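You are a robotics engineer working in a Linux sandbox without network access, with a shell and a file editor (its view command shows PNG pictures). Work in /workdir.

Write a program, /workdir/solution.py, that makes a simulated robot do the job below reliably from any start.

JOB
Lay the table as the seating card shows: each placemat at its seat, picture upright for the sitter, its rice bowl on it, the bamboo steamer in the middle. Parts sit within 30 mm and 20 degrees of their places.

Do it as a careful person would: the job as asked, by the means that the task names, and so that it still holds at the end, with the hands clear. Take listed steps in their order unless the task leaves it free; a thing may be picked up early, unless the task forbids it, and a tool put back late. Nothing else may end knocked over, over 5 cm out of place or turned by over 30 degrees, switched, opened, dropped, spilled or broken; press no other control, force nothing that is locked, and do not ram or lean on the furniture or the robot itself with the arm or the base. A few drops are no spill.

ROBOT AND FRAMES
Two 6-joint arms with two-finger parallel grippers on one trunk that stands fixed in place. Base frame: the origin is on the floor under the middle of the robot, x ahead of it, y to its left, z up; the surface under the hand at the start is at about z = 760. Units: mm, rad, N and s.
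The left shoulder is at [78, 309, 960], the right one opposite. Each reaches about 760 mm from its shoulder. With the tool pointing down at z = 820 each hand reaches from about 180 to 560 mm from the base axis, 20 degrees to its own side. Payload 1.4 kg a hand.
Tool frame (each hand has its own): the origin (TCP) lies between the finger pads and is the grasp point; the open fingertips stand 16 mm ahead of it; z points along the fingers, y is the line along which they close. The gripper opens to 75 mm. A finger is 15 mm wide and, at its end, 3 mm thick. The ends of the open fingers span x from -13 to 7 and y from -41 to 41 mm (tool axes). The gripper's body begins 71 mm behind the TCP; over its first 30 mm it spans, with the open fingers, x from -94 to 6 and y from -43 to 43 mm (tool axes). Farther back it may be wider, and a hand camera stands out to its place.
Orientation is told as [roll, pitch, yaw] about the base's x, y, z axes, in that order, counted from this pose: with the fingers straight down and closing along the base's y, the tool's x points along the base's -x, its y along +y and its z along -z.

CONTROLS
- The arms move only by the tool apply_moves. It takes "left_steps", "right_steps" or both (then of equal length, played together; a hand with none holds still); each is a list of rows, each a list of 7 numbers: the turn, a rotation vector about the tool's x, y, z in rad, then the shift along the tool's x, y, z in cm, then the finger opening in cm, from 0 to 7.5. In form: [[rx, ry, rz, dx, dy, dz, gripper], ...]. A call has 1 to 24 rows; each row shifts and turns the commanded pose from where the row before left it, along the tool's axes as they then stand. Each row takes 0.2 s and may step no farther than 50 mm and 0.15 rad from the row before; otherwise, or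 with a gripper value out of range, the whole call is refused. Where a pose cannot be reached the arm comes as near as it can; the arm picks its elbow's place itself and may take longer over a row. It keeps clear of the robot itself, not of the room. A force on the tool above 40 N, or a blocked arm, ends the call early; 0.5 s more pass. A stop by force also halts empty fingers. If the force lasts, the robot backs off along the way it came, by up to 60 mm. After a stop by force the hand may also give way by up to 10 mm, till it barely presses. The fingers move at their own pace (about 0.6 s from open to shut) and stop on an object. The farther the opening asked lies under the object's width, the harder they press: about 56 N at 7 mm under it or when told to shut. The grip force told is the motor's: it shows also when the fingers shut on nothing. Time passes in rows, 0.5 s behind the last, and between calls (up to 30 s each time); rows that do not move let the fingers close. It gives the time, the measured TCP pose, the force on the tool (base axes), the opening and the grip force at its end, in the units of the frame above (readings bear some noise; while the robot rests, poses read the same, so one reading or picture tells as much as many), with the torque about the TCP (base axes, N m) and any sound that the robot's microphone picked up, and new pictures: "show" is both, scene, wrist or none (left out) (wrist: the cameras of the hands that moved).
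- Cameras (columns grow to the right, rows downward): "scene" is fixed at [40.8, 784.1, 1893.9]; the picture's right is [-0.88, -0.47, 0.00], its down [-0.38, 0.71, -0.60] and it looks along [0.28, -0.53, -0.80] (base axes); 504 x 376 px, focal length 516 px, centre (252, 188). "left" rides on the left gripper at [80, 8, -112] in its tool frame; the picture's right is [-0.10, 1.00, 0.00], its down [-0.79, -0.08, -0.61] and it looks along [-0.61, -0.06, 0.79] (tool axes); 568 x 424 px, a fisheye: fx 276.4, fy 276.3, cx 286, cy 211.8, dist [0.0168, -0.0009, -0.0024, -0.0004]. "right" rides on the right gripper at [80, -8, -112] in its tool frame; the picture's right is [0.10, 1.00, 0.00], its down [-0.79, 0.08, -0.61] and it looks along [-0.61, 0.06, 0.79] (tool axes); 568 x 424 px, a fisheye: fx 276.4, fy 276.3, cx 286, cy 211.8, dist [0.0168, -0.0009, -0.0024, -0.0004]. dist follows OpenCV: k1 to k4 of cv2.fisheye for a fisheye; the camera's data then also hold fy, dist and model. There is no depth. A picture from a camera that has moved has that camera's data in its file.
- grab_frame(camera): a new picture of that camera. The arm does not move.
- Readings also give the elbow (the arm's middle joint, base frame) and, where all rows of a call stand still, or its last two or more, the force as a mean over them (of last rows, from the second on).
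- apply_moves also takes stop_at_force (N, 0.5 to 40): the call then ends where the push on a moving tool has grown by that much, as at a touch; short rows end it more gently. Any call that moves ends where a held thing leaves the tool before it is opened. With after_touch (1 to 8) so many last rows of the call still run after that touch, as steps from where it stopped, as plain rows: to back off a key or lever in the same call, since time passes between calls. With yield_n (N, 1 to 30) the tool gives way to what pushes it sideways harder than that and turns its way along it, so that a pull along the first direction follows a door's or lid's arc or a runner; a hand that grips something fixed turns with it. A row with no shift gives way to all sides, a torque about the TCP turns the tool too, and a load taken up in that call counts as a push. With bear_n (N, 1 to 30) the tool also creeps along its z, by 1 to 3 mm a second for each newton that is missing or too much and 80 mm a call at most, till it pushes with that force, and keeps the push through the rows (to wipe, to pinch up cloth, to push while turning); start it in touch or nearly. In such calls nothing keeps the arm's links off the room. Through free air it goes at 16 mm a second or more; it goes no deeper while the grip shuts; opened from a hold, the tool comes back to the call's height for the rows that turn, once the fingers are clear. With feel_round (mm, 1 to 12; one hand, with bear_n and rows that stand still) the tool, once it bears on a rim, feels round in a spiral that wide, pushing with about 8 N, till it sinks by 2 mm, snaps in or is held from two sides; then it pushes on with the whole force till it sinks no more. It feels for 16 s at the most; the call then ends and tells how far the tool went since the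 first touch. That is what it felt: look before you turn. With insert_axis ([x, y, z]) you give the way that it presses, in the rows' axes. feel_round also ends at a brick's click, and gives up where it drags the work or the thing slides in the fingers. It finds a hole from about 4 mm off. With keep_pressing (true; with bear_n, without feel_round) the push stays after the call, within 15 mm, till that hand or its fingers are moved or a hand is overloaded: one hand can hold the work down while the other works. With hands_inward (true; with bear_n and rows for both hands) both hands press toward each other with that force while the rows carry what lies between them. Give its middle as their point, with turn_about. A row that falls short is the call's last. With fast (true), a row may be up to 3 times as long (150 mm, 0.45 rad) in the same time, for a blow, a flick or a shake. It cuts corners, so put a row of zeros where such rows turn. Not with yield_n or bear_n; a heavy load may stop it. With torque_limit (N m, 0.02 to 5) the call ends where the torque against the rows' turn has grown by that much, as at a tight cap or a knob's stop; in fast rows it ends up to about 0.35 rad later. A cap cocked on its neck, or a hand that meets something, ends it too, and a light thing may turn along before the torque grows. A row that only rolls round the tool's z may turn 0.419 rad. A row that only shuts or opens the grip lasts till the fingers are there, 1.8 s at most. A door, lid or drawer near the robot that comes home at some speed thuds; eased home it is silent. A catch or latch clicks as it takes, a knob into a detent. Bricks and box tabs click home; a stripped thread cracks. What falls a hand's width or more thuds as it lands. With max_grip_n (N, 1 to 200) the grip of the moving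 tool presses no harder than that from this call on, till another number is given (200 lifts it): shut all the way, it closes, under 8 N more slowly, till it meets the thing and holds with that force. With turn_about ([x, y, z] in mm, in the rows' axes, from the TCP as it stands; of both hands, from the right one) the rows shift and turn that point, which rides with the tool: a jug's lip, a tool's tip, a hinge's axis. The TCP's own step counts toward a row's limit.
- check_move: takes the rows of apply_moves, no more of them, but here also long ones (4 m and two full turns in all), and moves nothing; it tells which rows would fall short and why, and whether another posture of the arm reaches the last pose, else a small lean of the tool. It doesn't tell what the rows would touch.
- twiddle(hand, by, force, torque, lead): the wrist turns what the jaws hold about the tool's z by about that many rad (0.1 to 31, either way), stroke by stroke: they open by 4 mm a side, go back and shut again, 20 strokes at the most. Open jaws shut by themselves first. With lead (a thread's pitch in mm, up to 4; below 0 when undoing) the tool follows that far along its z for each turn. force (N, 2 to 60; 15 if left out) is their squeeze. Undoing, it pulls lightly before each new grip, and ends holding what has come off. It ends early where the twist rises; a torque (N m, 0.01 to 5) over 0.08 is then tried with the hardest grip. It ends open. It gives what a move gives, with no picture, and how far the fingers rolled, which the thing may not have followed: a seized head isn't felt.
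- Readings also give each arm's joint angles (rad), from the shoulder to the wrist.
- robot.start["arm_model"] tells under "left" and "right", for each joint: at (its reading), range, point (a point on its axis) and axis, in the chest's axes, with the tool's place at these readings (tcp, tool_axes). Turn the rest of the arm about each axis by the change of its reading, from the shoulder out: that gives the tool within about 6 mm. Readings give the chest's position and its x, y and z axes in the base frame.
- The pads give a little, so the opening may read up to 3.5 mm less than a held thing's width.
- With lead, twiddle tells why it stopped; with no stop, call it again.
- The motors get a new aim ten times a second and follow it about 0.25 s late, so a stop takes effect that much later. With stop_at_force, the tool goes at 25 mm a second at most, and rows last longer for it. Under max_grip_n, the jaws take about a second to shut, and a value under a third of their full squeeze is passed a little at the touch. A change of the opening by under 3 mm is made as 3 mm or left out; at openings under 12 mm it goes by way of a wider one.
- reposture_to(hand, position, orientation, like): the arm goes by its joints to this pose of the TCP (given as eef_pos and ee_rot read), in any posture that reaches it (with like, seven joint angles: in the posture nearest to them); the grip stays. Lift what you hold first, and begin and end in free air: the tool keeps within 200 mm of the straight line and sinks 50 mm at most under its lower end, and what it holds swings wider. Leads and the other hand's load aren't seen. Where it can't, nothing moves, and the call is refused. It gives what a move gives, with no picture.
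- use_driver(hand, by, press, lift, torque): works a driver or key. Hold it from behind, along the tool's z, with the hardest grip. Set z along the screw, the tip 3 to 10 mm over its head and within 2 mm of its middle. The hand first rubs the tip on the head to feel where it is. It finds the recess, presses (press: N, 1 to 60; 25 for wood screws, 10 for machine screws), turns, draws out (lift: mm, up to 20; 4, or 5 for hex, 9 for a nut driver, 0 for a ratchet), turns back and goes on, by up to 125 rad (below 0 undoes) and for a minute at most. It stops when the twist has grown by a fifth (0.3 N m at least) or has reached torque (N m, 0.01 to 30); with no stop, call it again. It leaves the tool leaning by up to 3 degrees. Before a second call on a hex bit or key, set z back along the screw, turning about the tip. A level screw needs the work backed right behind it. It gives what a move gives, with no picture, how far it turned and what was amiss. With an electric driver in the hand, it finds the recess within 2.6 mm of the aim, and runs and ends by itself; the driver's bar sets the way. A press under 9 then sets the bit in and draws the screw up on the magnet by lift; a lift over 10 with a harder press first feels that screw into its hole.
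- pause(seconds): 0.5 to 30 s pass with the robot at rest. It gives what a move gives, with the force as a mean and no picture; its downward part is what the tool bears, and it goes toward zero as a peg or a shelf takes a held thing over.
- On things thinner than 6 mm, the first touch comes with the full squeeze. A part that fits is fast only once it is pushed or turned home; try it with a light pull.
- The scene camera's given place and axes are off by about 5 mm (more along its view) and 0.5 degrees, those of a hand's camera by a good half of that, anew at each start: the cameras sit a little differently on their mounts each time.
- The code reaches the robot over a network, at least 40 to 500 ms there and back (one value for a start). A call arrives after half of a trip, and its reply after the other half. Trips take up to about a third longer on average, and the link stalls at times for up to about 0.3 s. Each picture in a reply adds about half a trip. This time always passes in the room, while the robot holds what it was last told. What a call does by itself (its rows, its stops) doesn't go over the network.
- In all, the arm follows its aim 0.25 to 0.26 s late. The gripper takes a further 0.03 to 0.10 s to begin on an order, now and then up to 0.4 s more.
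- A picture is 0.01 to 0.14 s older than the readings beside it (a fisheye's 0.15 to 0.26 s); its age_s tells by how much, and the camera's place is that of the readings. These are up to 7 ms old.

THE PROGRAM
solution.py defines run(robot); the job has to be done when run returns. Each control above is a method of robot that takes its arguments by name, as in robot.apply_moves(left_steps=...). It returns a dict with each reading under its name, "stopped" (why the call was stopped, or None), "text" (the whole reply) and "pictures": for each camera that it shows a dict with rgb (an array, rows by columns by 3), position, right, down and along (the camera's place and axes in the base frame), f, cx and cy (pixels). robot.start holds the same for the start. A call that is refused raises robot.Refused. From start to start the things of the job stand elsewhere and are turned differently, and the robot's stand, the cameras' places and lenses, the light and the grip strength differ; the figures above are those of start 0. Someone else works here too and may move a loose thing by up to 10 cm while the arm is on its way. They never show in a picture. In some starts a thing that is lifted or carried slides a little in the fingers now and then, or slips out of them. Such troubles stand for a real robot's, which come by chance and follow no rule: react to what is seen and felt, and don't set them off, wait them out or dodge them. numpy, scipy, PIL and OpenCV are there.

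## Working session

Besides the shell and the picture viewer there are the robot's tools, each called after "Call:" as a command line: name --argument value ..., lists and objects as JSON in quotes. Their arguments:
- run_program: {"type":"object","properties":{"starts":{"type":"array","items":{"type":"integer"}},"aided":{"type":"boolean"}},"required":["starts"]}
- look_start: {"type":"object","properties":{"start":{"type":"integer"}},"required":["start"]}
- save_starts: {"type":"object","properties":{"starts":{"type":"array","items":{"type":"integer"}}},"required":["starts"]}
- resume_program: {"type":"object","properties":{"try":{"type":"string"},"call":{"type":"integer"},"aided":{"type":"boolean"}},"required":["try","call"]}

Start 0 reads:
time: 0.0
left_eef_pos: [281.1, 433.5, 988.0]
left_ee_rot: [0.016, 0.005, 0.002]
left_wrist_force: [-1.0, 0.5, -0.4]
left_wrist_torque: [0.01, 0.01, 0.0]
left_width: 75.1
left_grasp_force: 0.1
left_joint angles: [-0.457, 0.093, 0.0, 1.698, 1.349, 1.587, -0.456]
left_elbow: [100.1, 319.1, 1223.0]
right_eef_pos: [363.3, -216.9, 968.0]
right_ee_rot: [0.007, 0.001, -0.002]
right_wrist_force: [-0.9, -1.1, -0.7]
right_wrist_torque: [0.0, -0.02, -0.02]
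right_width: 75.1
right_grasp_force: 0.0
right_joint angles: [0.232, 0.326, 0.0, 1.492, 1.321, 1.566, 0.234]
right_elbow: [162.0, -276.1, 1210.0]
chest position: [-0.0, -0.1, 960.0]
chest axes: [[1.0, -0.0004, 0.0], [0.0004, 1.0, 0.0], [0.0, 0.0, 1.0]]
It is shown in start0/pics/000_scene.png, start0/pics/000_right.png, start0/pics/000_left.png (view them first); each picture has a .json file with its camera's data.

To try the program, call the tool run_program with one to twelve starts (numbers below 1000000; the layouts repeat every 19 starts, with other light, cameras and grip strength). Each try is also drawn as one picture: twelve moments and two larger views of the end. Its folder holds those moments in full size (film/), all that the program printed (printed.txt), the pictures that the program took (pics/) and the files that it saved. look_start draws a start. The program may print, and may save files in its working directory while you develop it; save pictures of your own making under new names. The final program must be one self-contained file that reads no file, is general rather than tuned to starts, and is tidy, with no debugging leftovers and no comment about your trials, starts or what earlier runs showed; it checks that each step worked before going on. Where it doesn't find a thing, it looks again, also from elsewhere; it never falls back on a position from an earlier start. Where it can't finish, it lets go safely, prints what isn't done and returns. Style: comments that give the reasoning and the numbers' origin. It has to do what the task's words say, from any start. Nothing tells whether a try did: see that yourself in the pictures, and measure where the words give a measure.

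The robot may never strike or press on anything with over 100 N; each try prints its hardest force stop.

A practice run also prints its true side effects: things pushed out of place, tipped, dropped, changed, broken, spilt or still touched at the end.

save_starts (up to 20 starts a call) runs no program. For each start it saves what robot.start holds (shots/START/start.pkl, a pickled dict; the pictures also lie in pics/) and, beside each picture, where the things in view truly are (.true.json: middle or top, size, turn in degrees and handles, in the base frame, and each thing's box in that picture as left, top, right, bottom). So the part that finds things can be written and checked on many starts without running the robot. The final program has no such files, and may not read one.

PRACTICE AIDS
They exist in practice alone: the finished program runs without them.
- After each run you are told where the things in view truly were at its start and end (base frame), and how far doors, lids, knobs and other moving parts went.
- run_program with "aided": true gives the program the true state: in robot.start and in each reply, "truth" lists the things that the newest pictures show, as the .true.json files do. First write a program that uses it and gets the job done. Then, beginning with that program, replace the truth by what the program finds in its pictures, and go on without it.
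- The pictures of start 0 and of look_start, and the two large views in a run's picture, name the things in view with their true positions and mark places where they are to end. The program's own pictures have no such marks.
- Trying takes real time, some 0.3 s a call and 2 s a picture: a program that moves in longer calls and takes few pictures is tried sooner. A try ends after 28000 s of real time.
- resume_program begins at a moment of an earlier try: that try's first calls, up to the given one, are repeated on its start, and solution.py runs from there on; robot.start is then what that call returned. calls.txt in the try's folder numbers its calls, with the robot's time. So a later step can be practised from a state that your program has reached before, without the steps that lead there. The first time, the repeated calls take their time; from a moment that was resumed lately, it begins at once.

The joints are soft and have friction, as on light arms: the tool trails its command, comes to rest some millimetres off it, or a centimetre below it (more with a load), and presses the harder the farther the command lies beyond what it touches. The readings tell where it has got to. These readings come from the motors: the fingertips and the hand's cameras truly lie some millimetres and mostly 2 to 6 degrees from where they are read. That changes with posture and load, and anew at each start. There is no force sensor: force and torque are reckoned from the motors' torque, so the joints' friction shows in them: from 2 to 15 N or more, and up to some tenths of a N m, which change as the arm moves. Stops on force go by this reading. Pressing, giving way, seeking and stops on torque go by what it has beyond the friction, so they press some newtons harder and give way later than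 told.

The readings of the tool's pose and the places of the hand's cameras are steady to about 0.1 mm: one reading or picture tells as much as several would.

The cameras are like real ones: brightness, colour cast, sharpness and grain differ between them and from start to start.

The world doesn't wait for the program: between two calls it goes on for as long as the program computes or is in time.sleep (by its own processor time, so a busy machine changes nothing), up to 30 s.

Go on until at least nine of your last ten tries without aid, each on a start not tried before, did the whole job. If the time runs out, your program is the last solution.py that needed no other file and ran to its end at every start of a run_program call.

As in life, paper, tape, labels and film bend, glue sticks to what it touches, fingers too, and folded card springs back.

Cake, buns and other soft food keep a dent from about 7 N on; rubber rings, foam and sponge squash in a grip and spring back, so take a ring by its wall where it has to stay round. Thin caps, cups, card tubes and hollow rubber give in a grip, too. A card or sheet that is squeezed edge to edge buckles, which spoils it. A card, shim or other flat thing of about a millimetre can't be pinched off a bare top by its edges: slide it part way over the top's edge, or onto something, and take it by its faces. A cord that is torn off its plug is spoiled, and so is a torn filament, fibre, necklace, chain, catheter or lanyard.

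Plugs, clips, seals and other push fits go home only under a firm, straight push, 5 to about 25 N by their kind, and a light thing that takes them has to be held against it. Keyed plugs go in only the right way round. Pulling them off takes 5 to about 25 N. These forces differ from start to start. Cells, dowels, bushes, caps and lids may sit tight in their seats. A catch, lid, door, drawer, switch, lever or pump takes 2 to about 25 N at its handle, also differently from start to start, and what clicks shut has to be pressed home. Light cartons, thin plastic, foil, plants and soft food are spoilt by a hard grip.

```bash
cd /workdir; ls -laR . | head -50; for f in start0/pics/*.json; do echo $f; cat $f; echo; done; nproc; free -g; python3 -c "import cv2, scipy, numpy; print(cv2.__version__, scipy.__version__, numpy.__version__)"
```

```text
.:
total 16
drwxr-xr-x  4 agent agent 4096 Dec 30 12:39 .
drwxr-xr-x 22 root  root  4096 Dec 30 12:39 ..
drwxr-xr-x  2 agent agent 4096 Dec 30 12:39 pics
drwxr-xr-x  3 agent agent 4096 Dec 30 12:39 start0

./pics:
total 8
drwxr-xr-x 2 agent agent 4096 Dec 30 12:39 .
drwxr-xr-x 4 agent agent 4096 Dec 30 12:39 ..

./start0:
total 12
drwxr-xr-x 3 agent agent 4096 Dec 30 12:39 .
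drwxr-xr-x 4 agent agent 4096 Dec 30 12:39 ..
drwxr-xr-x 2 agent agent 4096 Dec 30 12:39 pics

./start0/pics:
total 1044
drwxr-xr-x 2 agent agent   4096 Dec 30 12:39 .
drwxr-xr-x 3 agent agent   4096 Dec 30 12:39 ..
-rw-r--r-- 1 agent agent    272 Jan  1  1970 000_left.json
-rw-r--r-- 1 agent agent 355438 Jan  1  1970 000_left.png
-rw-r--r-- 1 agent agent    273 Jan  1  1970 000_right.json
-rw-r--r-- 1 agent agent 372783 Jan  1  1970 000_right.png
-rw-r--r-- 1 agent agent    195 Jan  1  1970 000_scene.json
-rw-r--r-- 1 agent agent 313858 Jan  1  1970 000_scene.png
start0/pics/000_left.json
{"position": [202.2, 439.4, 1100.1], "right": [0.0945, 0.9954, 0.0146], "down": [0.791, -0.084, 0.606], "along": [0.6045, -0.0458, -0.7953], "f": 276.4, "cx": 286.0, "cy": 211.8, "fy": 276.3, "dist": [0.0168, -0.0009, -0.0024, -0.0004], "model": "fisheye", "age_s": 0.175}
start0/pics/000_right.json
{"position": [282.8, -225.8, 1079.6], "right": [-0.0974, 0.9952, 0.0068], "down": [0.7871, 0.0729, 0.6125], "along": [0.609, 0.065, -0.7905], "f": 276.4, "cx": 286.0, "cy": 211.8, "fy": 276.3, "dist": [0.0168, -0.0009, -0.0024, -0.0004], "model": "fisheye", "age_s": 0.215}
start0/pics/000_scene.json
{"position": [40.8, 784.1, 1893.9], "right": [-0.8815, -0.4721, 0.0], "down": [-0.378, 0.7058, -0.5992], "along": [0.2829, -0.5282, -0.8006], "f": 516.5, "cx": 252.0, "cy": 188.0, "age_s": 0.087}
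2
               total        used        free      shared  buff/cache   available
Mem:               3           0           3           0           0           3
Swap:              0           0           0
4.12.0 1.16.1 2.3.5
```

View /workdir/start0/pics/000_scene.png

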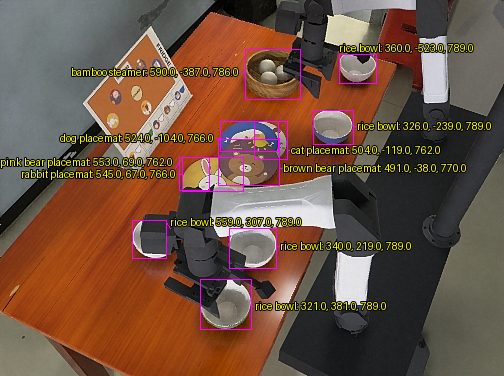

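View /workdir/start0/pics/000_right.png

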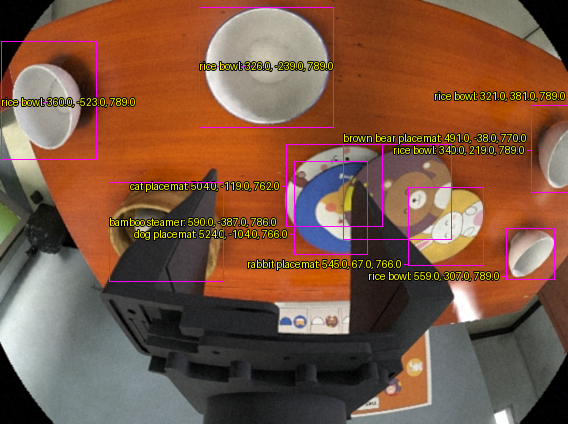

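View /workdir/start0/pics/000_left.png

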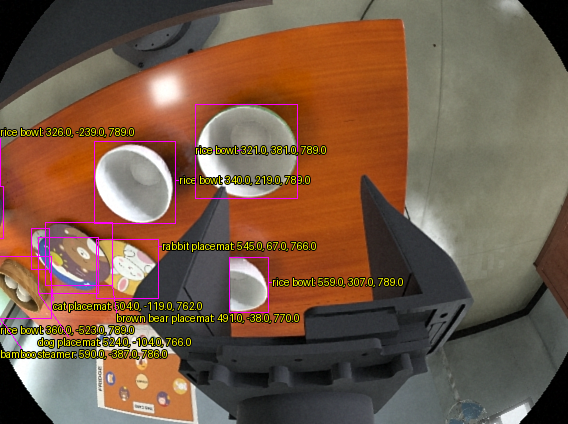

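Call:
save_starts --starts '[0,1,2,3,4,5,6,7,8,9,10,11,12,13,14,15,16,17,18]'

```text
shots/0: start.pkl, pics/000_scene.true.json, pics/000_right.true.json, pics/000_left.true.json
shots/1: start.pkl, pics/000_scene.true.json, pics/000_right.true.json, pics/000_left.true.json
shots/2: start.pkl, pics/000_scene.true.json, pics/000_right.true.json, pics/000_left.true.json
shots/3: start.pkl, pics/000_scene.true.json, pics/000_right.true.json, pics/000_left.true.json
shots/4: start.pkl, pics/000_scene.true.json, pics/000_right.true.json, pics/000_left.true.json
shots/5: start.pkl, pics/000_scene.true.json, pics/000_right.true.json, pics/000_left.true.json
shots/6: start.pkl, pics/000_scene.true.json, pics/000_right.true.json, pics/000_left.true.json
shots/7: start.pkl, pics/000_scene.true.json, pics/000_right.true.json, pics/000_left.true.json
shots/8: start.pkl, pics/000_scene.true.json, pics/000_right.true.json, pics/000_left.true.json
shots/9: start.pkl, pics/000_scene.true.json, pics/000_right.true.json, pics/000_left.true.json
shots/10: start.pkl, pics/000_scene.true.json, pics/000_right.true.json, pics/000_left.true.json
shots/11: start.pkl, pics/000_scene.true.json, pics/000_right.true.json, pics/000_left.true.json
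shots/12: start.pkl, pics/000_scene.true.json, pics/000_right.true.json, pics/000_left.true.json
shots/13: start.pkl, pics/000_scene.true.json, pics/000_right.true.json, pics/000_left.true.json
shots/14: start.pkl, pics/000_scene.true.json, pics/000_right.true.json, pics/000_left.true.json
shots/15: start.pkl, pics/000_scene.true.json, pics/000_right.true.json, pics/000_left.true.json
shots/16: start.pkl, pics/000_scene.true.json, pics/000_right.true.json, pics/000_left.true.json
shots/17: start.pkl, pics/000_scene.true.json, pics/000_right.true.json, pics/000_left.true.json
shots/18: start.pkl, pics/000_scene.true.json, pics/000_right.true.json, pics/000_left.true.json
```

Call:
look_start --start 1

```text
time: 0.0
left_eef_pos: [280.4, 435.6, 966.1]
left_ee_rot: [0.018, 0.001, 0.002]
left_wrist_force: [0.0, 0.9, 0.3]
left_wrist_torque: [0.01, 0.0, 0.0]
left_width: 75.0
left_grasp_force: 0.1
left_joint angles: [-0.466, 0.091, 0.0, 1.785, 1.258, 1.587, -0.464]
left_elbow: [99.0, 320.1, 1222.8]
right_eef_pos: [280.9, -180.9, 1026.5]
right_ee_rot: [0.011, -0.002, -0.001]
right_wrist_force: [0.0, 0.5, -0.5]
right_wrist_torque: [0.04, -0.01, -0.01]
right_width: 75.0
right_grasp_force: 0.1
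right_joint angles: [0.419, 0.079, 0.0, 1.559, 1.499, 1.562, 0.419]
right_elbow: [96.9, -283.9, 1222.8]
chest position: [-0.1, -0.2, 959.9]
chest axes: [[1.0, -0.0004, 0.0], [0.0004, 1.0, 0.0], [0.0, 0.0, 1.0]]
pictures: runs/002_start1/pics/000_scene.png, runs/002_start1/pics/000_right.png, runs/002_start1/pics/000_left.png
```

```bash
cd /workdir; ls -R shots/0 runs; for f in shots/0/pics/*.true.json; do echo $f; cat $f; echo; done; python3 -c "
import pickle
d=pickle.load(open('shots/0/start.pkl','rb'))
for k,v in d.items():
    if k=='pictures':
        for c,p in v.items(): print(c,{a:(b if a!='rgb' else b.shape) for a,b in p.items()})
    else: print(k,repr(v))
"
```

```text
runs:
002_start1

runs/002_start1:
pics

runs/002_start1/pics:
000_left.json
000_left.png
000_right.json
000_right.png
000_scene.json
000_scene.png

shots/0:
pics
start.pkl

shots/0/pics:
000_left.json
000_left.png
000_left.true.json
000_right.json
000_right.png
000_right.true.json
000_scene.json
000_scene.png
000_scene.true.json
shots/0/pics/000_left.true.json
{"time_s": 0.0, "things": [{"name": "cat placemat", "centre": [504.0, -119.0, 762.0], "size": [170.0, 170.0, 4.0], "yaw": -24.0, "tilt": 0, "foot_top_z": [760.0, 764.0], "box": [31, 228, 49, 269]}, {"name": "rice bowl", "centre": [340.0, 219.0, 789.0], "size": [115.0, 112.0, 58.0], "yaw": 6.0, "tilt": 0, "foot_top_z": [760.0, 818.0], "box": [94, 141, 175, 223]}, {"name": "rabbit placemat", "centre": [545.0, 67.0, 766.0], "size": [170.0, 170.0, 4.0], "yaw": -154.0, "tilt": 0, "foot_top_z": [764.0, 768.0], "box": [96, 239, 158, 298]}, {"name": "rice bowl", "centre": [321.0, 381.0, 789.0], "size": [115.0, 112.0, 58.0], "yaw": 170.0, "tilt": 0, "foot_top_z": [760.0, 818.0], "box": [195, 104, 297, 198]}, {"name": "pink bear placemat", "centre":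 [553.0, 69.0, 762.0], "size": [170.0, 170.0, 4.0], "yaw": 91.0, "tilt": 0, "foot_top_z": [760.0, 764.0]}, {"name": "rice bowl", "centre": [559.0, 307.0, 789.0], "size": [115.0, 112.0, 58.0], "yaw": 80.0, "tilt": 0, "foot_top_z": [760.0, 818.0], "box": [229, 257, 268, 312]}, {"name": "brown bear placemat", "centre": [491.0, -38.0, 770.0], "size": [170.0, 170.0, 4.0], "yaw": -162.0, "tilt": 0, "foot_top_z": [768.0, 772.0], "box": [45, 222, 112, 285]}, {"name": "rice bowl", "centre": [360.0, -523.0, 789.0], "size": [115.0, 112.0, 58.0], "yaw": -78.0, "tilt": 0, "foot_top_z": [760.0, 818.0], "box": [-32, 223, -29, 243]}, {"name": "dog placemat", "centre": [524.0, -104.0, 766.0], "size": [170.0, 170.0, 4.0], "yaw": 51.0, "tilt": 0, "foot_top_z": [764.0, 768.0], "box": [38, 237, 98, 293]}, {"name": "rice bowl", "centre": [326.0, -239.0, 789.0], "size": [115.0, 112.0, 58.0], "yaw": -92.0, "tilt": 0, "foot_top_z": [760.0, 818.0], "box": [-31, 186, 3, 238]}, {"name": "bamboo steamer", "centre": [590.0, -387.0, 786.0], "size": [176.0, 176.0, 52.0], "yaw": 72.0, "tilt": 0, "foot_top_z": [760.0, 812.0], "box": [-8, 256, 51, 318]}]}
shots/0/pics/000_right.true.json
{"time_s": 0.0, "things": [{"name": "cat placemat", "centre": [504.0, -119.0, 762.0], "size": [170.0, 170.0, 4.0], "yaw": -24.0, "tilt": 0, "foot_top_z": [760.0, 764.0], "box": [286, 144, 382, 226]}, {"name": "rice bowl", "centre": [340.0, 219.0, 789.0], "size": [115.0, 112.0, 58.0], "yaw": 6.0, "tilt": 0, "foot_top_z": [760.0, 818.0], "box": [531, 105, 596, 192]}, {"name": "rabbit placemat", "centre": [545.0, 67.0, 766.0], "size": [170.0, 170.0, 4.0], "yaw": -154.0, "tilt": 0, "foot_top_z": [764.0, 768.0], "box": [408, 187, 483, 265]}, {"name": "rice bowl", "centre": [321.0, 381.0, 789.0], "size": [115.0, 112.0, 58.0], "yaw":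 170.0, "tilt": 0, "foot_top_z": [760.0, 818.0], "box": [579, 130, 604, 192]}, {"name": "pink bear placemat", "centre": [553.0, 69.0, 762.0], "size": [170.0, 170.0, 4.0], "yaw": 91.0, "tilt": 0, "foot_top_z": [760.0, 764.0]}, {"name": "rice bowl", "centre": [559.0, 307.0, 789.0], "size": [115.0, 112.0, 58.0], "yaw": 80.0, "tilt": 0, "foot_top_z": [760.0, 818.0], "box": [506, 228, 554, 279]}, {"name": "brown bear placemat", "centre": [491.0, -38.0, 770.0], "size": [170.0, 170.0, 4.0], "yaw": -162.0, "tilt": 0, "foot_top_z": [768.0, 772.0], "box": [343, 144, 451, 239]}, {"name": "rice bowl", "centre": [360.0, -523.0, 789.0], "size": [115.0, 112.0, 58.0], "yaw": -78.0, "tilt": 0, "foot_top_z": [760.0, 818.0], "box": [1, 41, 96, 159]}, {"name": "dog placemat", "centre": [524.0, -104.0, 766.0], "size": [170.0, 170.0, 4.0], "yaw": 51.0, "tilt": 0, "foot_top_z": [764.0, 768.0], "box": [294, 161, 367, 254]}, {"name": "rice bowl", "centre": [326.0, -239.0, 789.0], "size": [115.0, 112.0, 58.0], "yaw": -92.0, "tilt": 0, "foot_top_z": [760.0, 818.0], "box": [199, 7, 333, 127]}, {"name": "bamboo steamer", "centre": [590.0, -387.0, 786.0], "size": [176.0, 176.0, 52.0], "yaw": 72.0, "tilt": 0, "foot_top_z": [760.0, 812.0], "box": [109, 182, 223, 281]}]}
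shots/0/pics/000_scene.true.json
{"time_s": 0.0, "things": [{"name": "cat placemat", "centre": [504.0, -119.0, 762.0], "size": [170.0, 170.0, 4.0], "yaw": -24.0, "tilt": 0, "foot_top_z": [760.0, 764.0], "box": [254, 121, 287, 159]}, {"name": "rice bowl", "centre": [340.0, 219.0, 789.0], "size": [115.0, 112.0, 58.0], "yaw": 6.0, "tilt": 0, "foot_top_z": [760.0, 818.0], "box": [229, 228, 276, 268]}, {"name": "rabbit placemat", "centre": [545.0, 67.0, 766.0], "size": [170.0, 170.0, 4.0], "yaw": -154.0, "tilt": 0, "foot_top_z": [764.0, 768.0], "box": [182, 157, 243, 191]}, {"name": "rice bowl", "centre": [321.0, 381.0, 789.0], "size": [115.0, 112.0, 58.0], "yaw": 170.0, "tilt": 0, "foot_top_z": [760.0, 818.0], "box": [200, 279, 251, 329]}, {"name": "pink bear placemat", "centre": [553.0, 69.0, 762.0], "size": [170.0, 170.0, 4.0], "yaw": 91.0, "tilt": 0, "foot_top_z": [760.0, 764.0], "box": [179, 157, 209, 190]}, {"name": "rice bowl", "centre": [559.0, 307.0, 789.0], "size": [115.0, 112.0, 58.0], "yaw": 80.0, "tilt": 0, "foot_top_z": [760.0, 818.0], "box": [132, 220, 166, 258]}, {"name": "brown bear placemat", "centre": [491.0, -38.0, 770.0], "size": [170.0, 170.0, 4.0], "yaw": -162.0, "tilt": 0, "foot_top_z": [768.0, 772.0], "box": [218, 139, 279, 185]}, {"name": "rice bowl", "centre": [360.0, -523.0, 789.0], "size": [115.0, 112.0, 58.0], "yaw": -78.0, "tilt": 0, "foot_top_z": [760.0, 818.0], "box": [339, 54, 376, 83]}, {"name": "dog placemat", "centre": [524.0, -104.0, 766.0], "size": [170.0, 170.0, 4.0], "yaw": 51.0, "tilt": 0, "foot_top_z": [764.0, 768.0], "box": [220, 121, 278, 151]}, {"name": "rice bowl", "centre": [326.0, -239.0, 789.0], "size": [115.0, 112.0, 58.0], "yaw": -92.0, "tilt": 0, "foot_top_z": [760.0, 818.0], "box": [313, 110, 353, 144]}, {"name": "bamboo steamer",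 "centre": [590.0, -387.0, 786.0], "size": [176.0, 176.0, 52.0], "yaw": 72.0, "tilt": 0, "foot_top_z": [760.0, 812.0], "box": [245, 49, 300, 99]}]}
stopped None
text 'time: 0.0\nleft_eef_pos: [281.1, 433.5, 988.0]\nleft_ee_rot: [0.016, 0.005, 0.002]\nleft_wrist_force: [-1.0, 0.5, -0.4]\nleft_wrist_torque: [0.01, 0.01, 0.0]\nleft_width: 75.1\nleft_grasp_force: 0.1\nleft_joint angles: [-0.457, 0.093, 0.0, 1.698, 1.349, 1.587, -0.456]\nleft_elbow: [100.1, 319.1, 1223.0]\nright_eef_pos: [363.3, -216.9, 968.0]\nright_ee_rot: [0.007, 0.001, -0.002]\nright_wrist_force: [-0.9, -1.1, -0.7]\nright_wrist_torque: [0.0, -0.02, -0.02]\nright_width: 75.1\nright_grasp_force: 0.0\nright_joint angles: [0.232, 0.326, 0.0, 1.492, 1.321, 1.566, 0.234]\nright_elbow: [162.0, -276.1, 1210.0]\nchest position: [-0.0, -0.1, 960.0]\nchest axes: [[1.0, -0.0004, 0.0], [0.0004, 1.0, 0.0], [0.0, 0.0, 1.0]]'
time 0.0
left_eef_pos [281.1, 433.5, 988.0]
left_ee_rot [0.016, 0.005, 0.002]
left_wrist_force [-1.0, 0.5, -0.4]
left_wrist_torque [0.01, 0.01, 0.0]
left_width 75.1
left_grasp_force 0.1
left_joint angles [-0.457, 0.093, 0.0, 1.698, 1.349, 1.587, -0.456]
left_elbow [100.1, 319.1, 1223.0]
right_eef_pos [363.3, -216.9, 968.0]
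right_ee_rot [0.007, 0.001, -0.002]
right_wrist_force [-0.9, -1.1, -0.7]
right_wrist_torque [0.0, -0.02, -0.02]
right_width 75.1
right_grasp_force 0.0
right_joint angles [0.232, 0.326, 0.0, 1.492, 1.321, 1.566, 0.234]
right_elbow [162.0, -276.1, 1210.0]
chest position [-0.0, -0.1, 960.0]
chest axes [[1.0, -0.0004, 0.0], [0.0004, 1.0, 0.0], [0.0, 0.0, 1.0]]
scene {'position': array([  40.8,  784.1, 1893.9]), 'right': array([-0.8815, -0.4721,  0.    ]), 'down': array([-0.378 ,  0.7058, -0.5992]), 'along': array([ 0.2829, -0.5282, -0.8006]), 'f': 516.5, 'cx': 252.0, 'cy': 188.0, 'age_s': 0.087, 'rgb': (376, 504, 3)}
right {'position': array([ 282.8, -225.8, 1079.6]), 'right': array([-0.0974,  0.9952,  0.0068]), 'down': array([0.7871, 0.0729, 0.6125]), 'along': array([ 0.609 ,  0.065 , -0.7905]), 'f': 276.4, 'cx': 286.0, 'cy': 211.8, 'fy': 276.3, 'dist': array([ 0.0168, -0.0009, -0.0024, -0.0004]), 'model': 'fisheye', 'age_s': 0.215, 'rgb': (424, 568, 3)}
left {'position': array([ 202.2,  439.4, 1100.1]), 'right': array([0.0945, 0.9954, 0.0146]), 'down': array([ 0.791, -0.084,  0.606]), 'along': array([ 0.6045, -0.0458, -0.7953]), 'f': 276.4, 'cx': 286.0, 'cy': 211.8, 'fy': 276.3, 'dist': array([ 0.0168, -0.0009, -0.0024, -0.0004]), 'model': 'fisheye', 'age_s': 0.175, 'rgb': (424, 568, 3)}
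arm_model {'left': {'at': [-0.45797, 0.09163, 0.0, 1.69855, 1.34931, 1.58668, -0.45605], 'range': [[-2.58309, 3.01942], [-1.53589, 2.05949], [0.0, 0.0], [0.03491, 3.05433], [-1.53589, 1.53589], [0.03491, 3.10669], [-2.05949, 2.05949]], 'point': [[60.0, 300.0, -40.9], [77.9, 308.8, 0.0], [77.9, 308.8, 0.0], [99.6, 319.5, 262.9], [325.8, 431.0, 268.1], [361.4, 448.6, 194.2], [325.8, 431.6, 158.8]], 'axis': [[0.0, 0.0, -1.0], [-0.4422, 0.8969, 0.0], [0.0, 0.0, 0.0], [-0.4422, 0.8969, 0.0], [-0.4422, 0.8969, 0.0], [0.8969, 0.4422, 0.0019], [0.0053, -0.0151, 0.9999]], 'slides': [False, False, False, False, False, False, False], 'tcp': [281.1, 433.5, 28.0], 'tool_axes': [[-1.0, -0.0021, 0.0053], [-0.002, 0.9999, 0.0151], [-0.0053, 0.0151, -0.9999]]}, 'right': {'at': [0.23195, 0.32585, 0.0, 1.49191, 1.32156, 1.56486, 0.23335], 'range': [[-2.58309, 3.01942], [-1.53589, 2.05949], [0.0, 0.0], [0.03491, 3.05433], [-1.53589, 1.53589], [0.03491, 3.10669], [-2.05949, 2.05949]], 'point': [[60.0, -300.0, -40.9], [79.5, -295.4, 0.0], [79.5, -295.4, 0.0], [161.7, -275.9, 250.1], [407.2, -218.0, 248.4], [445.8, -208.9, 174.4], [407.4, -217.7, 139.1]], 'axis': [[0.0, 0.0, 1.0], [-0.2299, 0.9732, 0.0], [0.0, 0.0, 0.0], [-0.2299, 0.9732, 0.0], [-0.2299, 0.9732, 0.0], [-0.9732, -0.2299, -0.0021], [0.0007, 0.0063, -1.0]], 'slides': [False, False, False, False, False, False, False], 'tcp': [363.5, -216.9, 8.0], 'tool_axes': [[-1.0, 0.0014, -0.0007], [0.0014, 1.0, 0.0063], [0.0007, 0.0063, -1.0]]}}
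```

View /workdir/runs/002_start1/pics/000_scene.png

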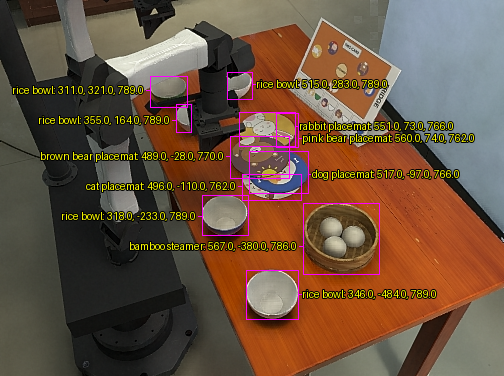

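```bash
cd /workdir; mkdir -p dev; cat > dev/mont.py <<'E'
import pickle, numpy as np, cv2
def load(s): return pickle.load(open(f'/workdir/shots/{s}/start.pkl','rb'))
if __name__=='__main__':
    for k,(a,b) in enumerate([(0,9),(9,19)]):
        ims=[]
        for s in range(a,b):
            im=load(s)['pictures']['scene']['rgb'][:,:,::-1].copy()
            cv2.putText(im,str(s),(5,25),0,0.9,(0,255,255),2); ims.append(im)
        while len(ims)%3: ims.append(ims[0]*0)
        cv2.imwrite(f'/workdir/dev/m{k}.png',np.vstack([np.hstack(ims[i:i+3]) for i in range(0,len(ims),3)]))
    for s in range(19):
        d=load(s); p=d['pictures']['scene']; print(s,p['position'],p['along'],p['f'],d['left_eef_pos'],d['right_eef_pos'],d['chest position'])
E
python3 dev/mont.py
```

```text
0 [  40.8  784.1 1893.9] [ 0.2829 -0.5282 -0.8006] 516.5 [281.1, 433.5, 988.0] [363.3, -216.9, 968.0] [-0.0, -0.1, 960.0]
1 [  102.8 -1031.2  1803.8] [ 0.2331  0.6334 -0.7379] 516.5 [280.4, 435.6, 966.1] [280.9, -180.9, 1026.5] [-0.1, -0.2, 959.9]
2 [  74.1  564.7 1583.9] [ 0.335  -0.5188 -0.7866] 435.1 [281.1, 435.4, 969.9] [323.0, -228.9, 968.2] [-0.0, 0.0, 960.1]
3 [   87.1 -1132.3  1717.6] [ 0.243   0.692  -0.6797] 516.5 [292.6, 413.1, 965.8] [312.4, -240.7, 968.5] [-0.0, -0.0, 960.0]
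4 [ 241.9  681.3 1582.7] [ 0.2151 -0.5788 -0.7866] 410.1 [279.4, 436.9, 966.7] [239.1, -487.3, 966.9] [-0.0, -0.0, 959.9]
5 [  31.4  702.7 2027.6] [ 0.2341 -0.4325 -0.8707] 516.5 [264.3, 460.3, 966.1] [315.4, -108.5, 968.4] [-0.1, -0.2, 960.1]
6 [  61.3 -831.  1418.7] [ 0.3398  0.6893 -0.6398] 388.9 [275.2, 448.5, 968.4] [292.8, -162.1, 1021.7] [0.0, 0.2, 960.0]
7 [ 179.4 -774.5 1518. ] [ 0.2154  0.6479 -0.7306] 379.7 [266.0, 456.7, 1004.4] [316.0, -108.9, 968.6] [0.1, -0.1, 960.0]
8 [ 161.5  766.5 1455.5] [ 0.275  -0.6885 -0.6711] 445.9 [305.8, 129.7, 968.8] [309.5, -118.3, 968.5] [-0.1, 0.3, 959.9]
9 [-241.6  891.8 2310.6] [ 0.33   -0.4292 -0.8408] 516.5 [272.8, 445.6, 965.8] [333.1, -212.6, 991.7] [0.1, -0.2, 960.0]
10 [ 192.8  510.8 1747.6] [ 0.1729 -0.4324 -0.8849] 411.5 [279.9, 437.5, 966.8] [331.1, -215.5, 968.1] [0.1, -0.0, 959.9]
11 [ -166.5 -1144.5  2170.6] [ 0.2935  0.578  -0.7614] 516.5 [272.1, 449.4, 967.3] [309.9, -126.2, 968.2] [0.0, -0.1, 959.9]
12 [ -67.7  722.8 1931. ] [ 0.2851 -0.5138 -0.8092] 516.5 [294.3, 408.6, 965.6] [294.6, -262.9, 1003.5] [0.0, 0.0, 959.8]
13 [ 139.2 -931.9 1429.4] [ 0.2473  0.6968 -0.6733] 426.8 [269.3, 47.7, 968.0] [319.1, -230.2, 968.6] [0.0, 0.0, 959.9]
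14 [ 295.5 -869.9 1564.4] [ 0.1478  0.6278 -0.7642] 371.5 [268.7, 60.7, 1012.6] [275.2, -189.7, 1026.8] [0.3, 0.2, 960.0]
15 [-168.1 1020.4 2112.2] [ 0.3309 -0.5759 -0.7476] 516.5 [278.8, 435.4, 966.2] [323.7, -226.2, 992.3] [-0.0, 0.1, 960.1]
16 [ -495.7 -1206.2  1908.6] [ 0.4738  0.6264 -0.619 ] 516.5 [280.7, 434.1, 966.2] [305.2, -139.8, 1014.2] [-0.1, -0.1, 959.9]
17 [ 155.3  477.4 1729.5] [ 0.1991 -0.435  -0.8781] 437.3 [265.7, 59.2, 1014.0] [344.5, -282.1, 989.5] [-0.2, -0.1, 960.1]
18 [  90.8 -109.5 1855.9] [ 0.2138  0.1471 -0.9657] 427.6 [248.4, 477.8, 994.6] [317.4, -104.9, 968.6] [0.1, -0.0, 959.9]
```

View /workdir/dev/m0.png

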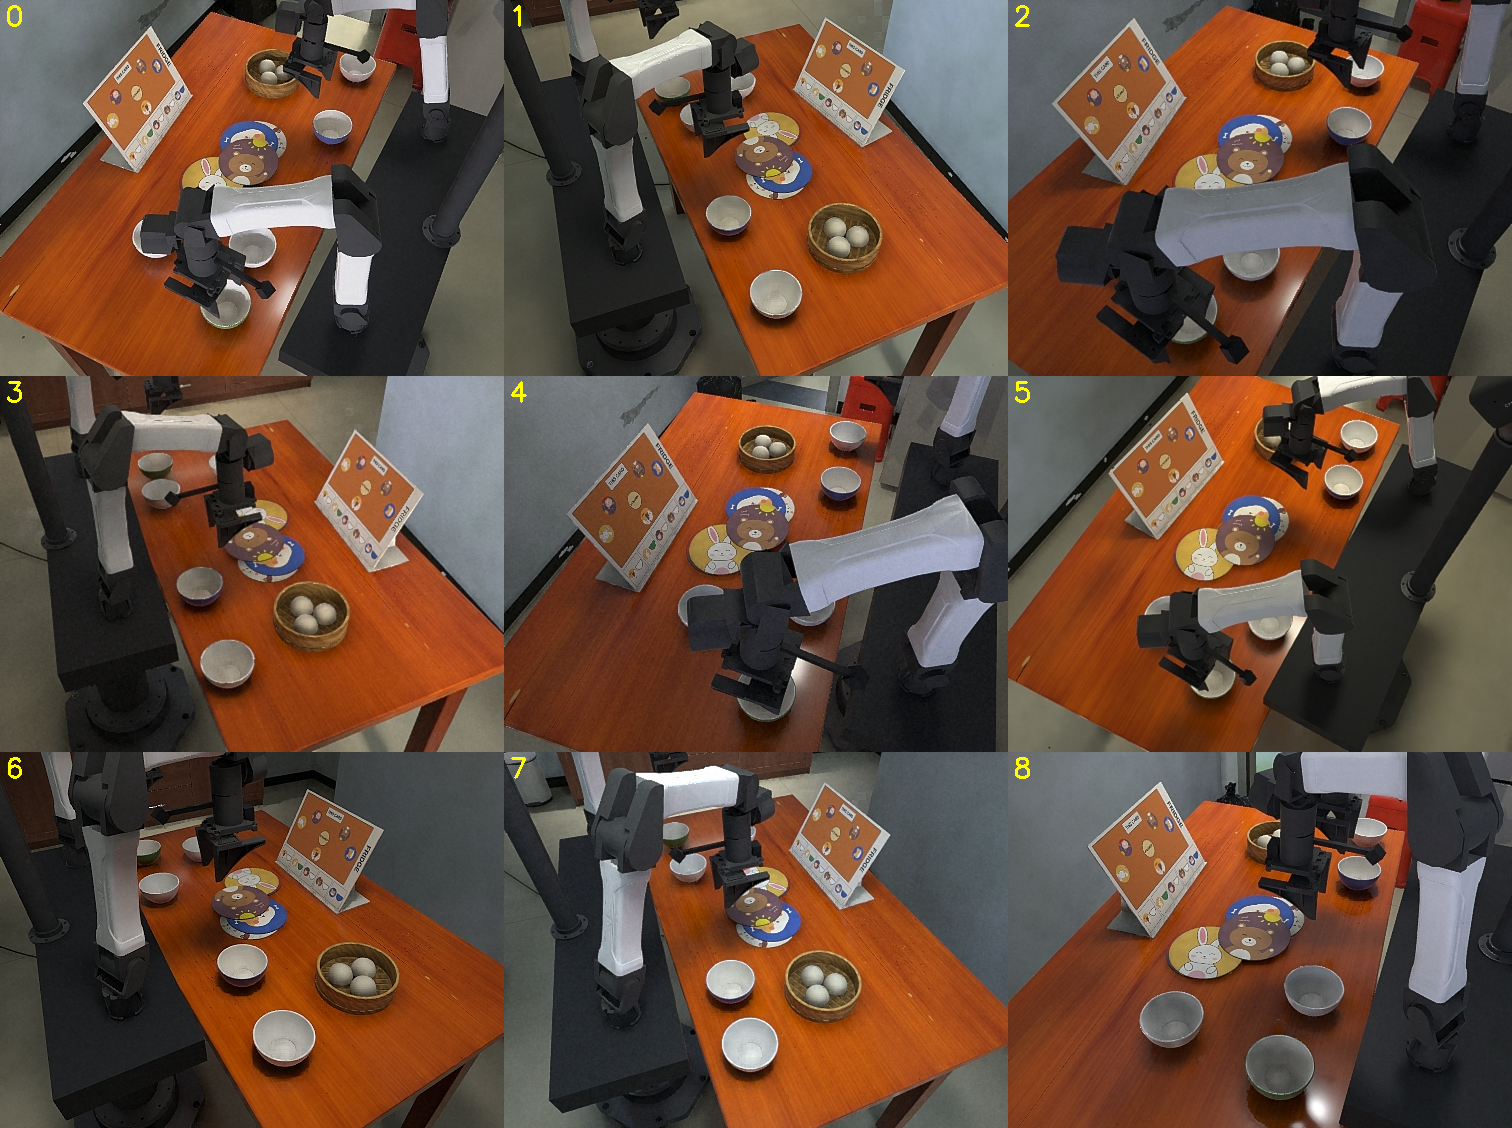

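View /workdir/dev/m1.png

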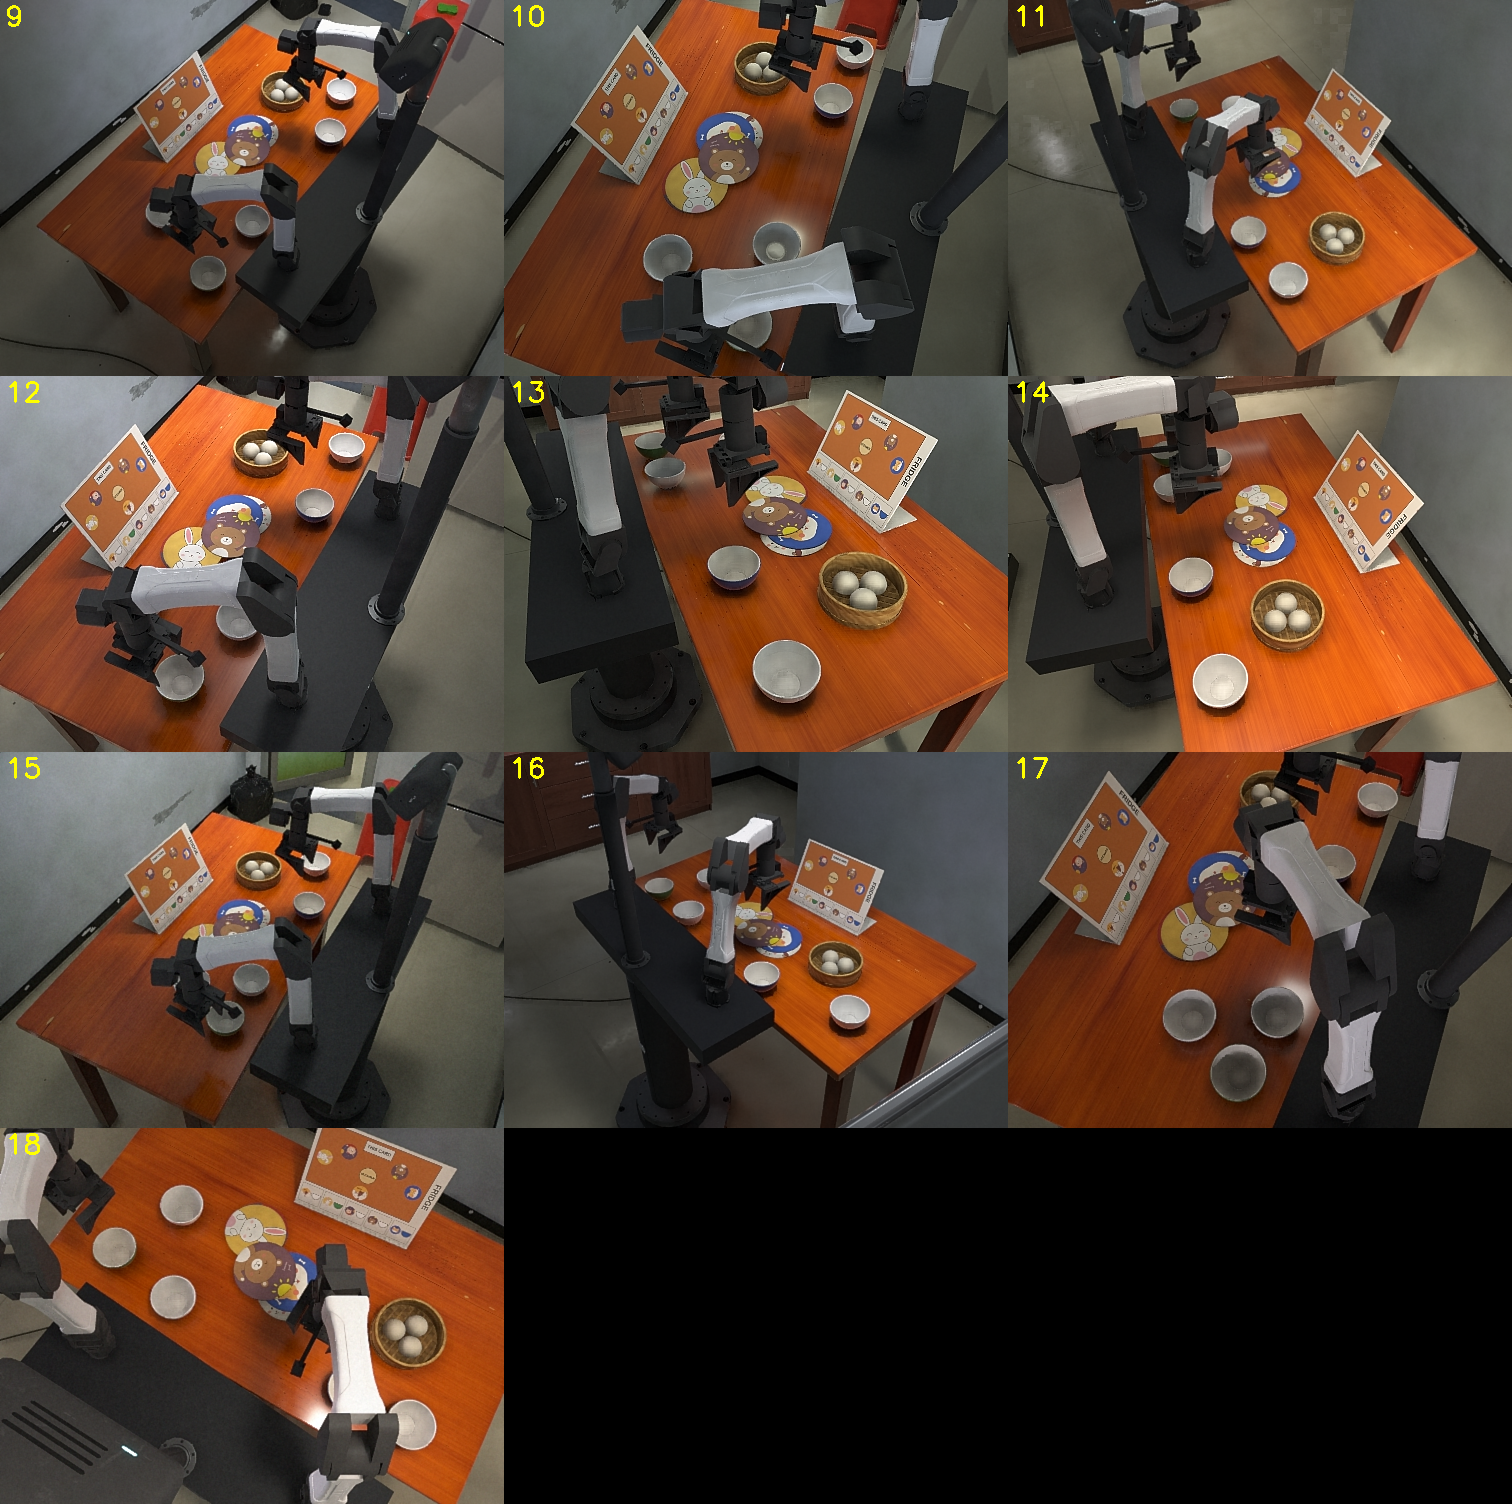

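```bash
cd /workdir; cat > dev/tr.py <<'E'
import json,glob
def truth(s):
    T={}
    for f in glob.glob(f'/workdir/shots/{s}/pics/*.true.json'):
        for t in json.load(open(f))['things']:
            T[(t['name'],tuple(t['centre']))]=t
    return [T[k] for k in sorted(T)]
if __name__=='__main__':
  for s in range(19):
    print(s,' | '.join(f"{t['name'].replace(' placemat','').replace('rice bowl','B').replace('bamboo ','')} {t['centre'][0]:.0f},{t['centre'][1]:.0f},{t['centre'][2]:.0f} y{t['yaw']:.0f}" for t in truth(s)))
  print({(t['name'],tuple(t['size'])) for s in range(19) for t in truth(s)})
  print({k for s in range(19) for t in truth(s) for k in t})
E
python3 dev/tr.py
```

```text
0 steamer 590,-387,786 y72 | brown bear 491,-38,770 y-162 | cat 504,-119,762 y-24 | dog 524,-104,766 y51 | pink bear 553,69,762 y91 | rabbit 545,67,766 y-154 | B 321,381,789 y170 | B 326,-239,789 y-92 | B 340,219,789 y6 | B 360,-523,789 y-78 | B 559,307,789 y80
1 steamer 567,-380,786 y-37 | brown bear 489,-28,770 y-166 | cat 496,-110,762 y-28 | dog 517,-97,766 y47 | pink bear 560,74,762 y87 | rabbit 551,73,766 y-158 | B 311,321,789 y84 | B 318,-233,789 y-88 | B 346,-484,789 y-51 | B 355,164,789 y174 | B 515,283,789 y41
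2 steamer 589,-389,786 y-50 | brown bear 484,-35,770 y-156 | cat 505,-114,762 y-18 | dog 524,-98,766 y57 | pink bear 536,77,762 y97 | rabbit 527,75,766 y-148 | B 313,-235,789 y-7 | B 320,211,789 y-109 | B 353,378,789 y166 | B 376,-467,789 y-16 | B 546,325,789 y-88
3 steamer 491,-403,786 y-154 | brown bear 460,-83,770 y-161 | cat 474,-163,762 y-23 | dog 494,-149,766 y52 | pink bear 522,25,762 y92 | rabbit 513,23,766 y-153 | B 258,-485,789 y34 | B 258,190,789 y66 | B 263,-238,789 y5 | B 273,350,789 y100 | B 492,275,789 y-89
4 steamer 576,-343,786 y172 | brown bear 493,-33,770 y-165 | cat 502,-114,762 y-27 | dog 523,-101,766 y48 | pink bear 563,70,762 y88 | rabbit 554,69,766 y-157 | B 295,177,789 y64 | B 317,403,789 y-98 | B 321,-243,789 y-91 | B 352,-477,789 y-166 | B 505,273,789 y176
5 steamer 514,-339,786 y137 | brown bear 434,42,770 y-173 | cat 431,-40,762 y-35 | dog 454,-30,766 y40 | pink bear 518,134,762 y80 | rabbit 509,134,766 y-165 | B 249,238,789 y7 | B 268,-254,789 y-20 | B 300,-442,789 y-109 | B 302,436,789 y-124 | B 479,362,789 y-78 | seating card 707,-14,874 y-93
6 steamer 541,-379,786 y-119 | brown bear 446,26,770 y-177 | cat 438,-56,762 y-39 | dog 461,-47,766 y36 | pink bear 535,112,762 y76 | rabbit 526,113,766 y-169 | B 249,155,789 y-92 | B 266,394,789 y-84 | B 305,-460,789 y-143 | B 322,-248,789 y-88 | B 440,333,789 y-20
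7 steamer 504,-311,786 y-153 | brown bear 442,26,770 y-165 | cat 452,-56,762 y-27 | dog 473,-42,766 y48 | pink bear 510,130,762 y88 | rabbit 501,129,766 y-157 | B 280,439,789 y119 | B 289,-417,789 y146 | B 293,231,789 y-100 | B 296,-248,789 y-72 | B 502,368,789 y-65
8 steamer 550,-336,786 y130 | brown bear 460,54,770 y-177 | cat 453,-28,762 y-39 | dog 476,-19,766 y36 | pink bear 549,141,762 y76 | rabbit 540,142,766 y-169 | B 276,197,789 y53 | B 278,382,789 y54 | B 287,-245,789 y115 | B 313,-473,789 y118 | B 494,363,789 y-4
9 steamer 520,-315,786 y179 | brown bear 470,-17,770 y-158 | cat 489,-97,762 y-20 | dog 508,-81,766 y55 | pink bear 526,94,762 y95 | rabbit 517,92,766 y-150 | B 244,468,789 y135 | B 249,236,789 y-160 | B 255,-241,789 y79 | B 334,-442,789 y169 | B 505,392,789 y-101
10 steamer 512,-362,786 y144 | brown bear 485,-30,770 y-158 | cat 504,-110,762 y-20 | dog 523,-94,766 y55 | pink bear 541,81,762 y95 | rabbit 532,79,766 y-150 | B 264,-513,789 y-104 | B 266,371,789 y-37 | B 267,176,789 y-82 | B 270,-301,789 y121 | B 494,301,789 y-95
11 steamer 503,-383,786 y-151 | brown bear 465,35,770 y174 | cat 445,-45,762 y-48 | dog 469,-40,766 y27 | pink bear 567,106,762 y67 | rabbit 558,109,766 y-178 | B 241,168,789 y-86 | B 251,-249,789 y-123 | B 280,-462,789 y-145 | B 284,408,789 y-71 | B 477,332,789 y-49
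12 steamer 512,-414,786 y109 | brown bear 437,-85,770 y-168 | cat 442,-167,762 y-30 | dog 463,-154,766 y45 | pink bear 511,15,762 y85 | rabbit 502,14,766 y-160 | B 261,-271,789 y79 | B 266,167,789 y-26 | B 275,-548,789 y143 | B 309,369,789 y-87 | B 509,232,789 y157
13 steamer 552,-415,786 y-131 | brown bear 487,-92,770 y-157 | cat 507,-172,762 y-19 | dog 526,-156,766 y56 | pink bear 541,20,762 y96 | rabbit 532,17,766 y-149 | B 251,345,789 y129 | B 255,169,789 y-91 | B 317,-281,789 y95 | B 321,-561,789 y82 | B 504,270,789 y-121
14 steamer 485,-401,786 y177 | brown bear 472,-58,770 y-163 | cat 484,-139,762 y-25 | dog 504,-125,766 y50 | pink bear 538,47,762 y90 | rabbit 529,46,766 y-155 | B 254,133,789 y175 | B 255,330,789 y-62 | B 272,-249,789 y-90 | B 299,-541,789 y10 | B 412,243,789 y3
15 steamer 567,-337,786 y91 | brown bear 487,-35,770 y-168 | cat 492,-117,762 y-30 | dog 513,-104,766 y45 | pink bear 561,65,762 y85 | rabbit 552,64,766 y-160 | B 306,-242,789 y-76 | B 311,320,789 y96 | B 317,156,789 y-7 | B 385,-467,789 y-89 | B 472,262,789 y-93
16 steamer 499,-340,786 y173 | brown bear 416,-33,770 y-156 | cat 438,-112,762 y-18 | dog 456,-96,766 y57 | pink bear 468,80,762 y97 | rabbit 460,77,766 y-148 | B 254,398,789 y140 | B 255,-256,789 y-95 | B 259,187,789 y-176 | B 364,-535,789 y-170 | B 459,338,789 y164
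17 steamer 536,-434,786 y-153 | brown bear 499,-67,770 y-149 | cat 531,-143,762 y-11 | dog 547,-124,766 y64 | pink bear 536,51,762 y104 | rabbit 528,48,766 y-141 | B 244,-537,789 y145 | B 248,173,789 y-90 | B 269,324,789 y79 | B 278,-263,789 y-171 | B 418,259,789 y7
18 steamer 518,-301,786 y83 | brown bear 463,100,770 y-179 | cat 453,18,762 y-41 | dog 476,26,766 y34 | pink bear 554,184,762 y74 | rabbit 545,185,766 y-171 | B 257,245,789 y116 | B 280,454,789 y-76 | B 311,-249,789 y-99 | B 318,-408,789 y-164 | B 481,383,789 y-175
{('seating card', (340.0, 124.0, 227.0)), ('rabbit placemat', (170.0, 170.0, 4.0)), ('pink bear placemat', (170.0, 170.0, 4.0)), ('rice bowl', (115.0, 112.0, 58.0)), ('cat placemat', (170.0, 170.0, 4.0)), ('brown bear placemat', (170.0, 170.0, 4.0)), ('dog placemat', (170.0, 170.0, 4.0)), ('bamboo steamer', (176.0, 176.0, 52.0))}
{'tilt', 'box', 'name', 'foot_top_z', 'yaw', 'size', 'centre'}
```

```bash
cd /workdir
cat > solution.py <<'E'
import numpy as np
from scipy.spatial.transform import Rotation as Rot
R0=np.diag([-1.,1,-1])
def rmat(rpy): return Rot.from_euler('xyz',rpy).as_matrix()@R0
def rows_to(p0,Ra,p1,Rb,g):
    rv=Rot.from_matrix(Ra.T@Rb).as_rotvec()
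    n=int(max(1,np.ceil(np.linalg.norm(p1-p0)/45),np.ceil(np.linalg.norm(rv)/0.14)))
    out=[];R=Ra
    for i in range(n):
        out.append([*(rv/n),*(R.T@(p1-p0)/n/10),g]); R=R@Rot.from_rotvec(rv/n).as_matrix()
    return out
def run(robot):
    st=robot.start
    def go(h,p,rpy,show='both'):
        nonlocal st
        rows=rows_to(np.array(st[h+'_eef_pos']),rmat(st[h+'_ee_rot']),np.array(p,float),rmat(rpy),7.5)
        st=robot.apply_moves(**{h+'_steps':rows+[[0]*6+[7.5]]*2},show=show)
        print(p,rpy,st['text'])
    go('left',[300,430,1050],[0,0,0],'none')
    go('right',[400,-60,1020],[0,-0.9,0])
    go('right',[520,-40,980],[0,-1.1,0])
    go('right',[540,-40,940],[0,-1.3,0])
    go('right',[400,-200,1050],[0,-0.5,0])
    go('right',[300,-430,1050],[0,0,0])
E
```

```text
(no output)
```

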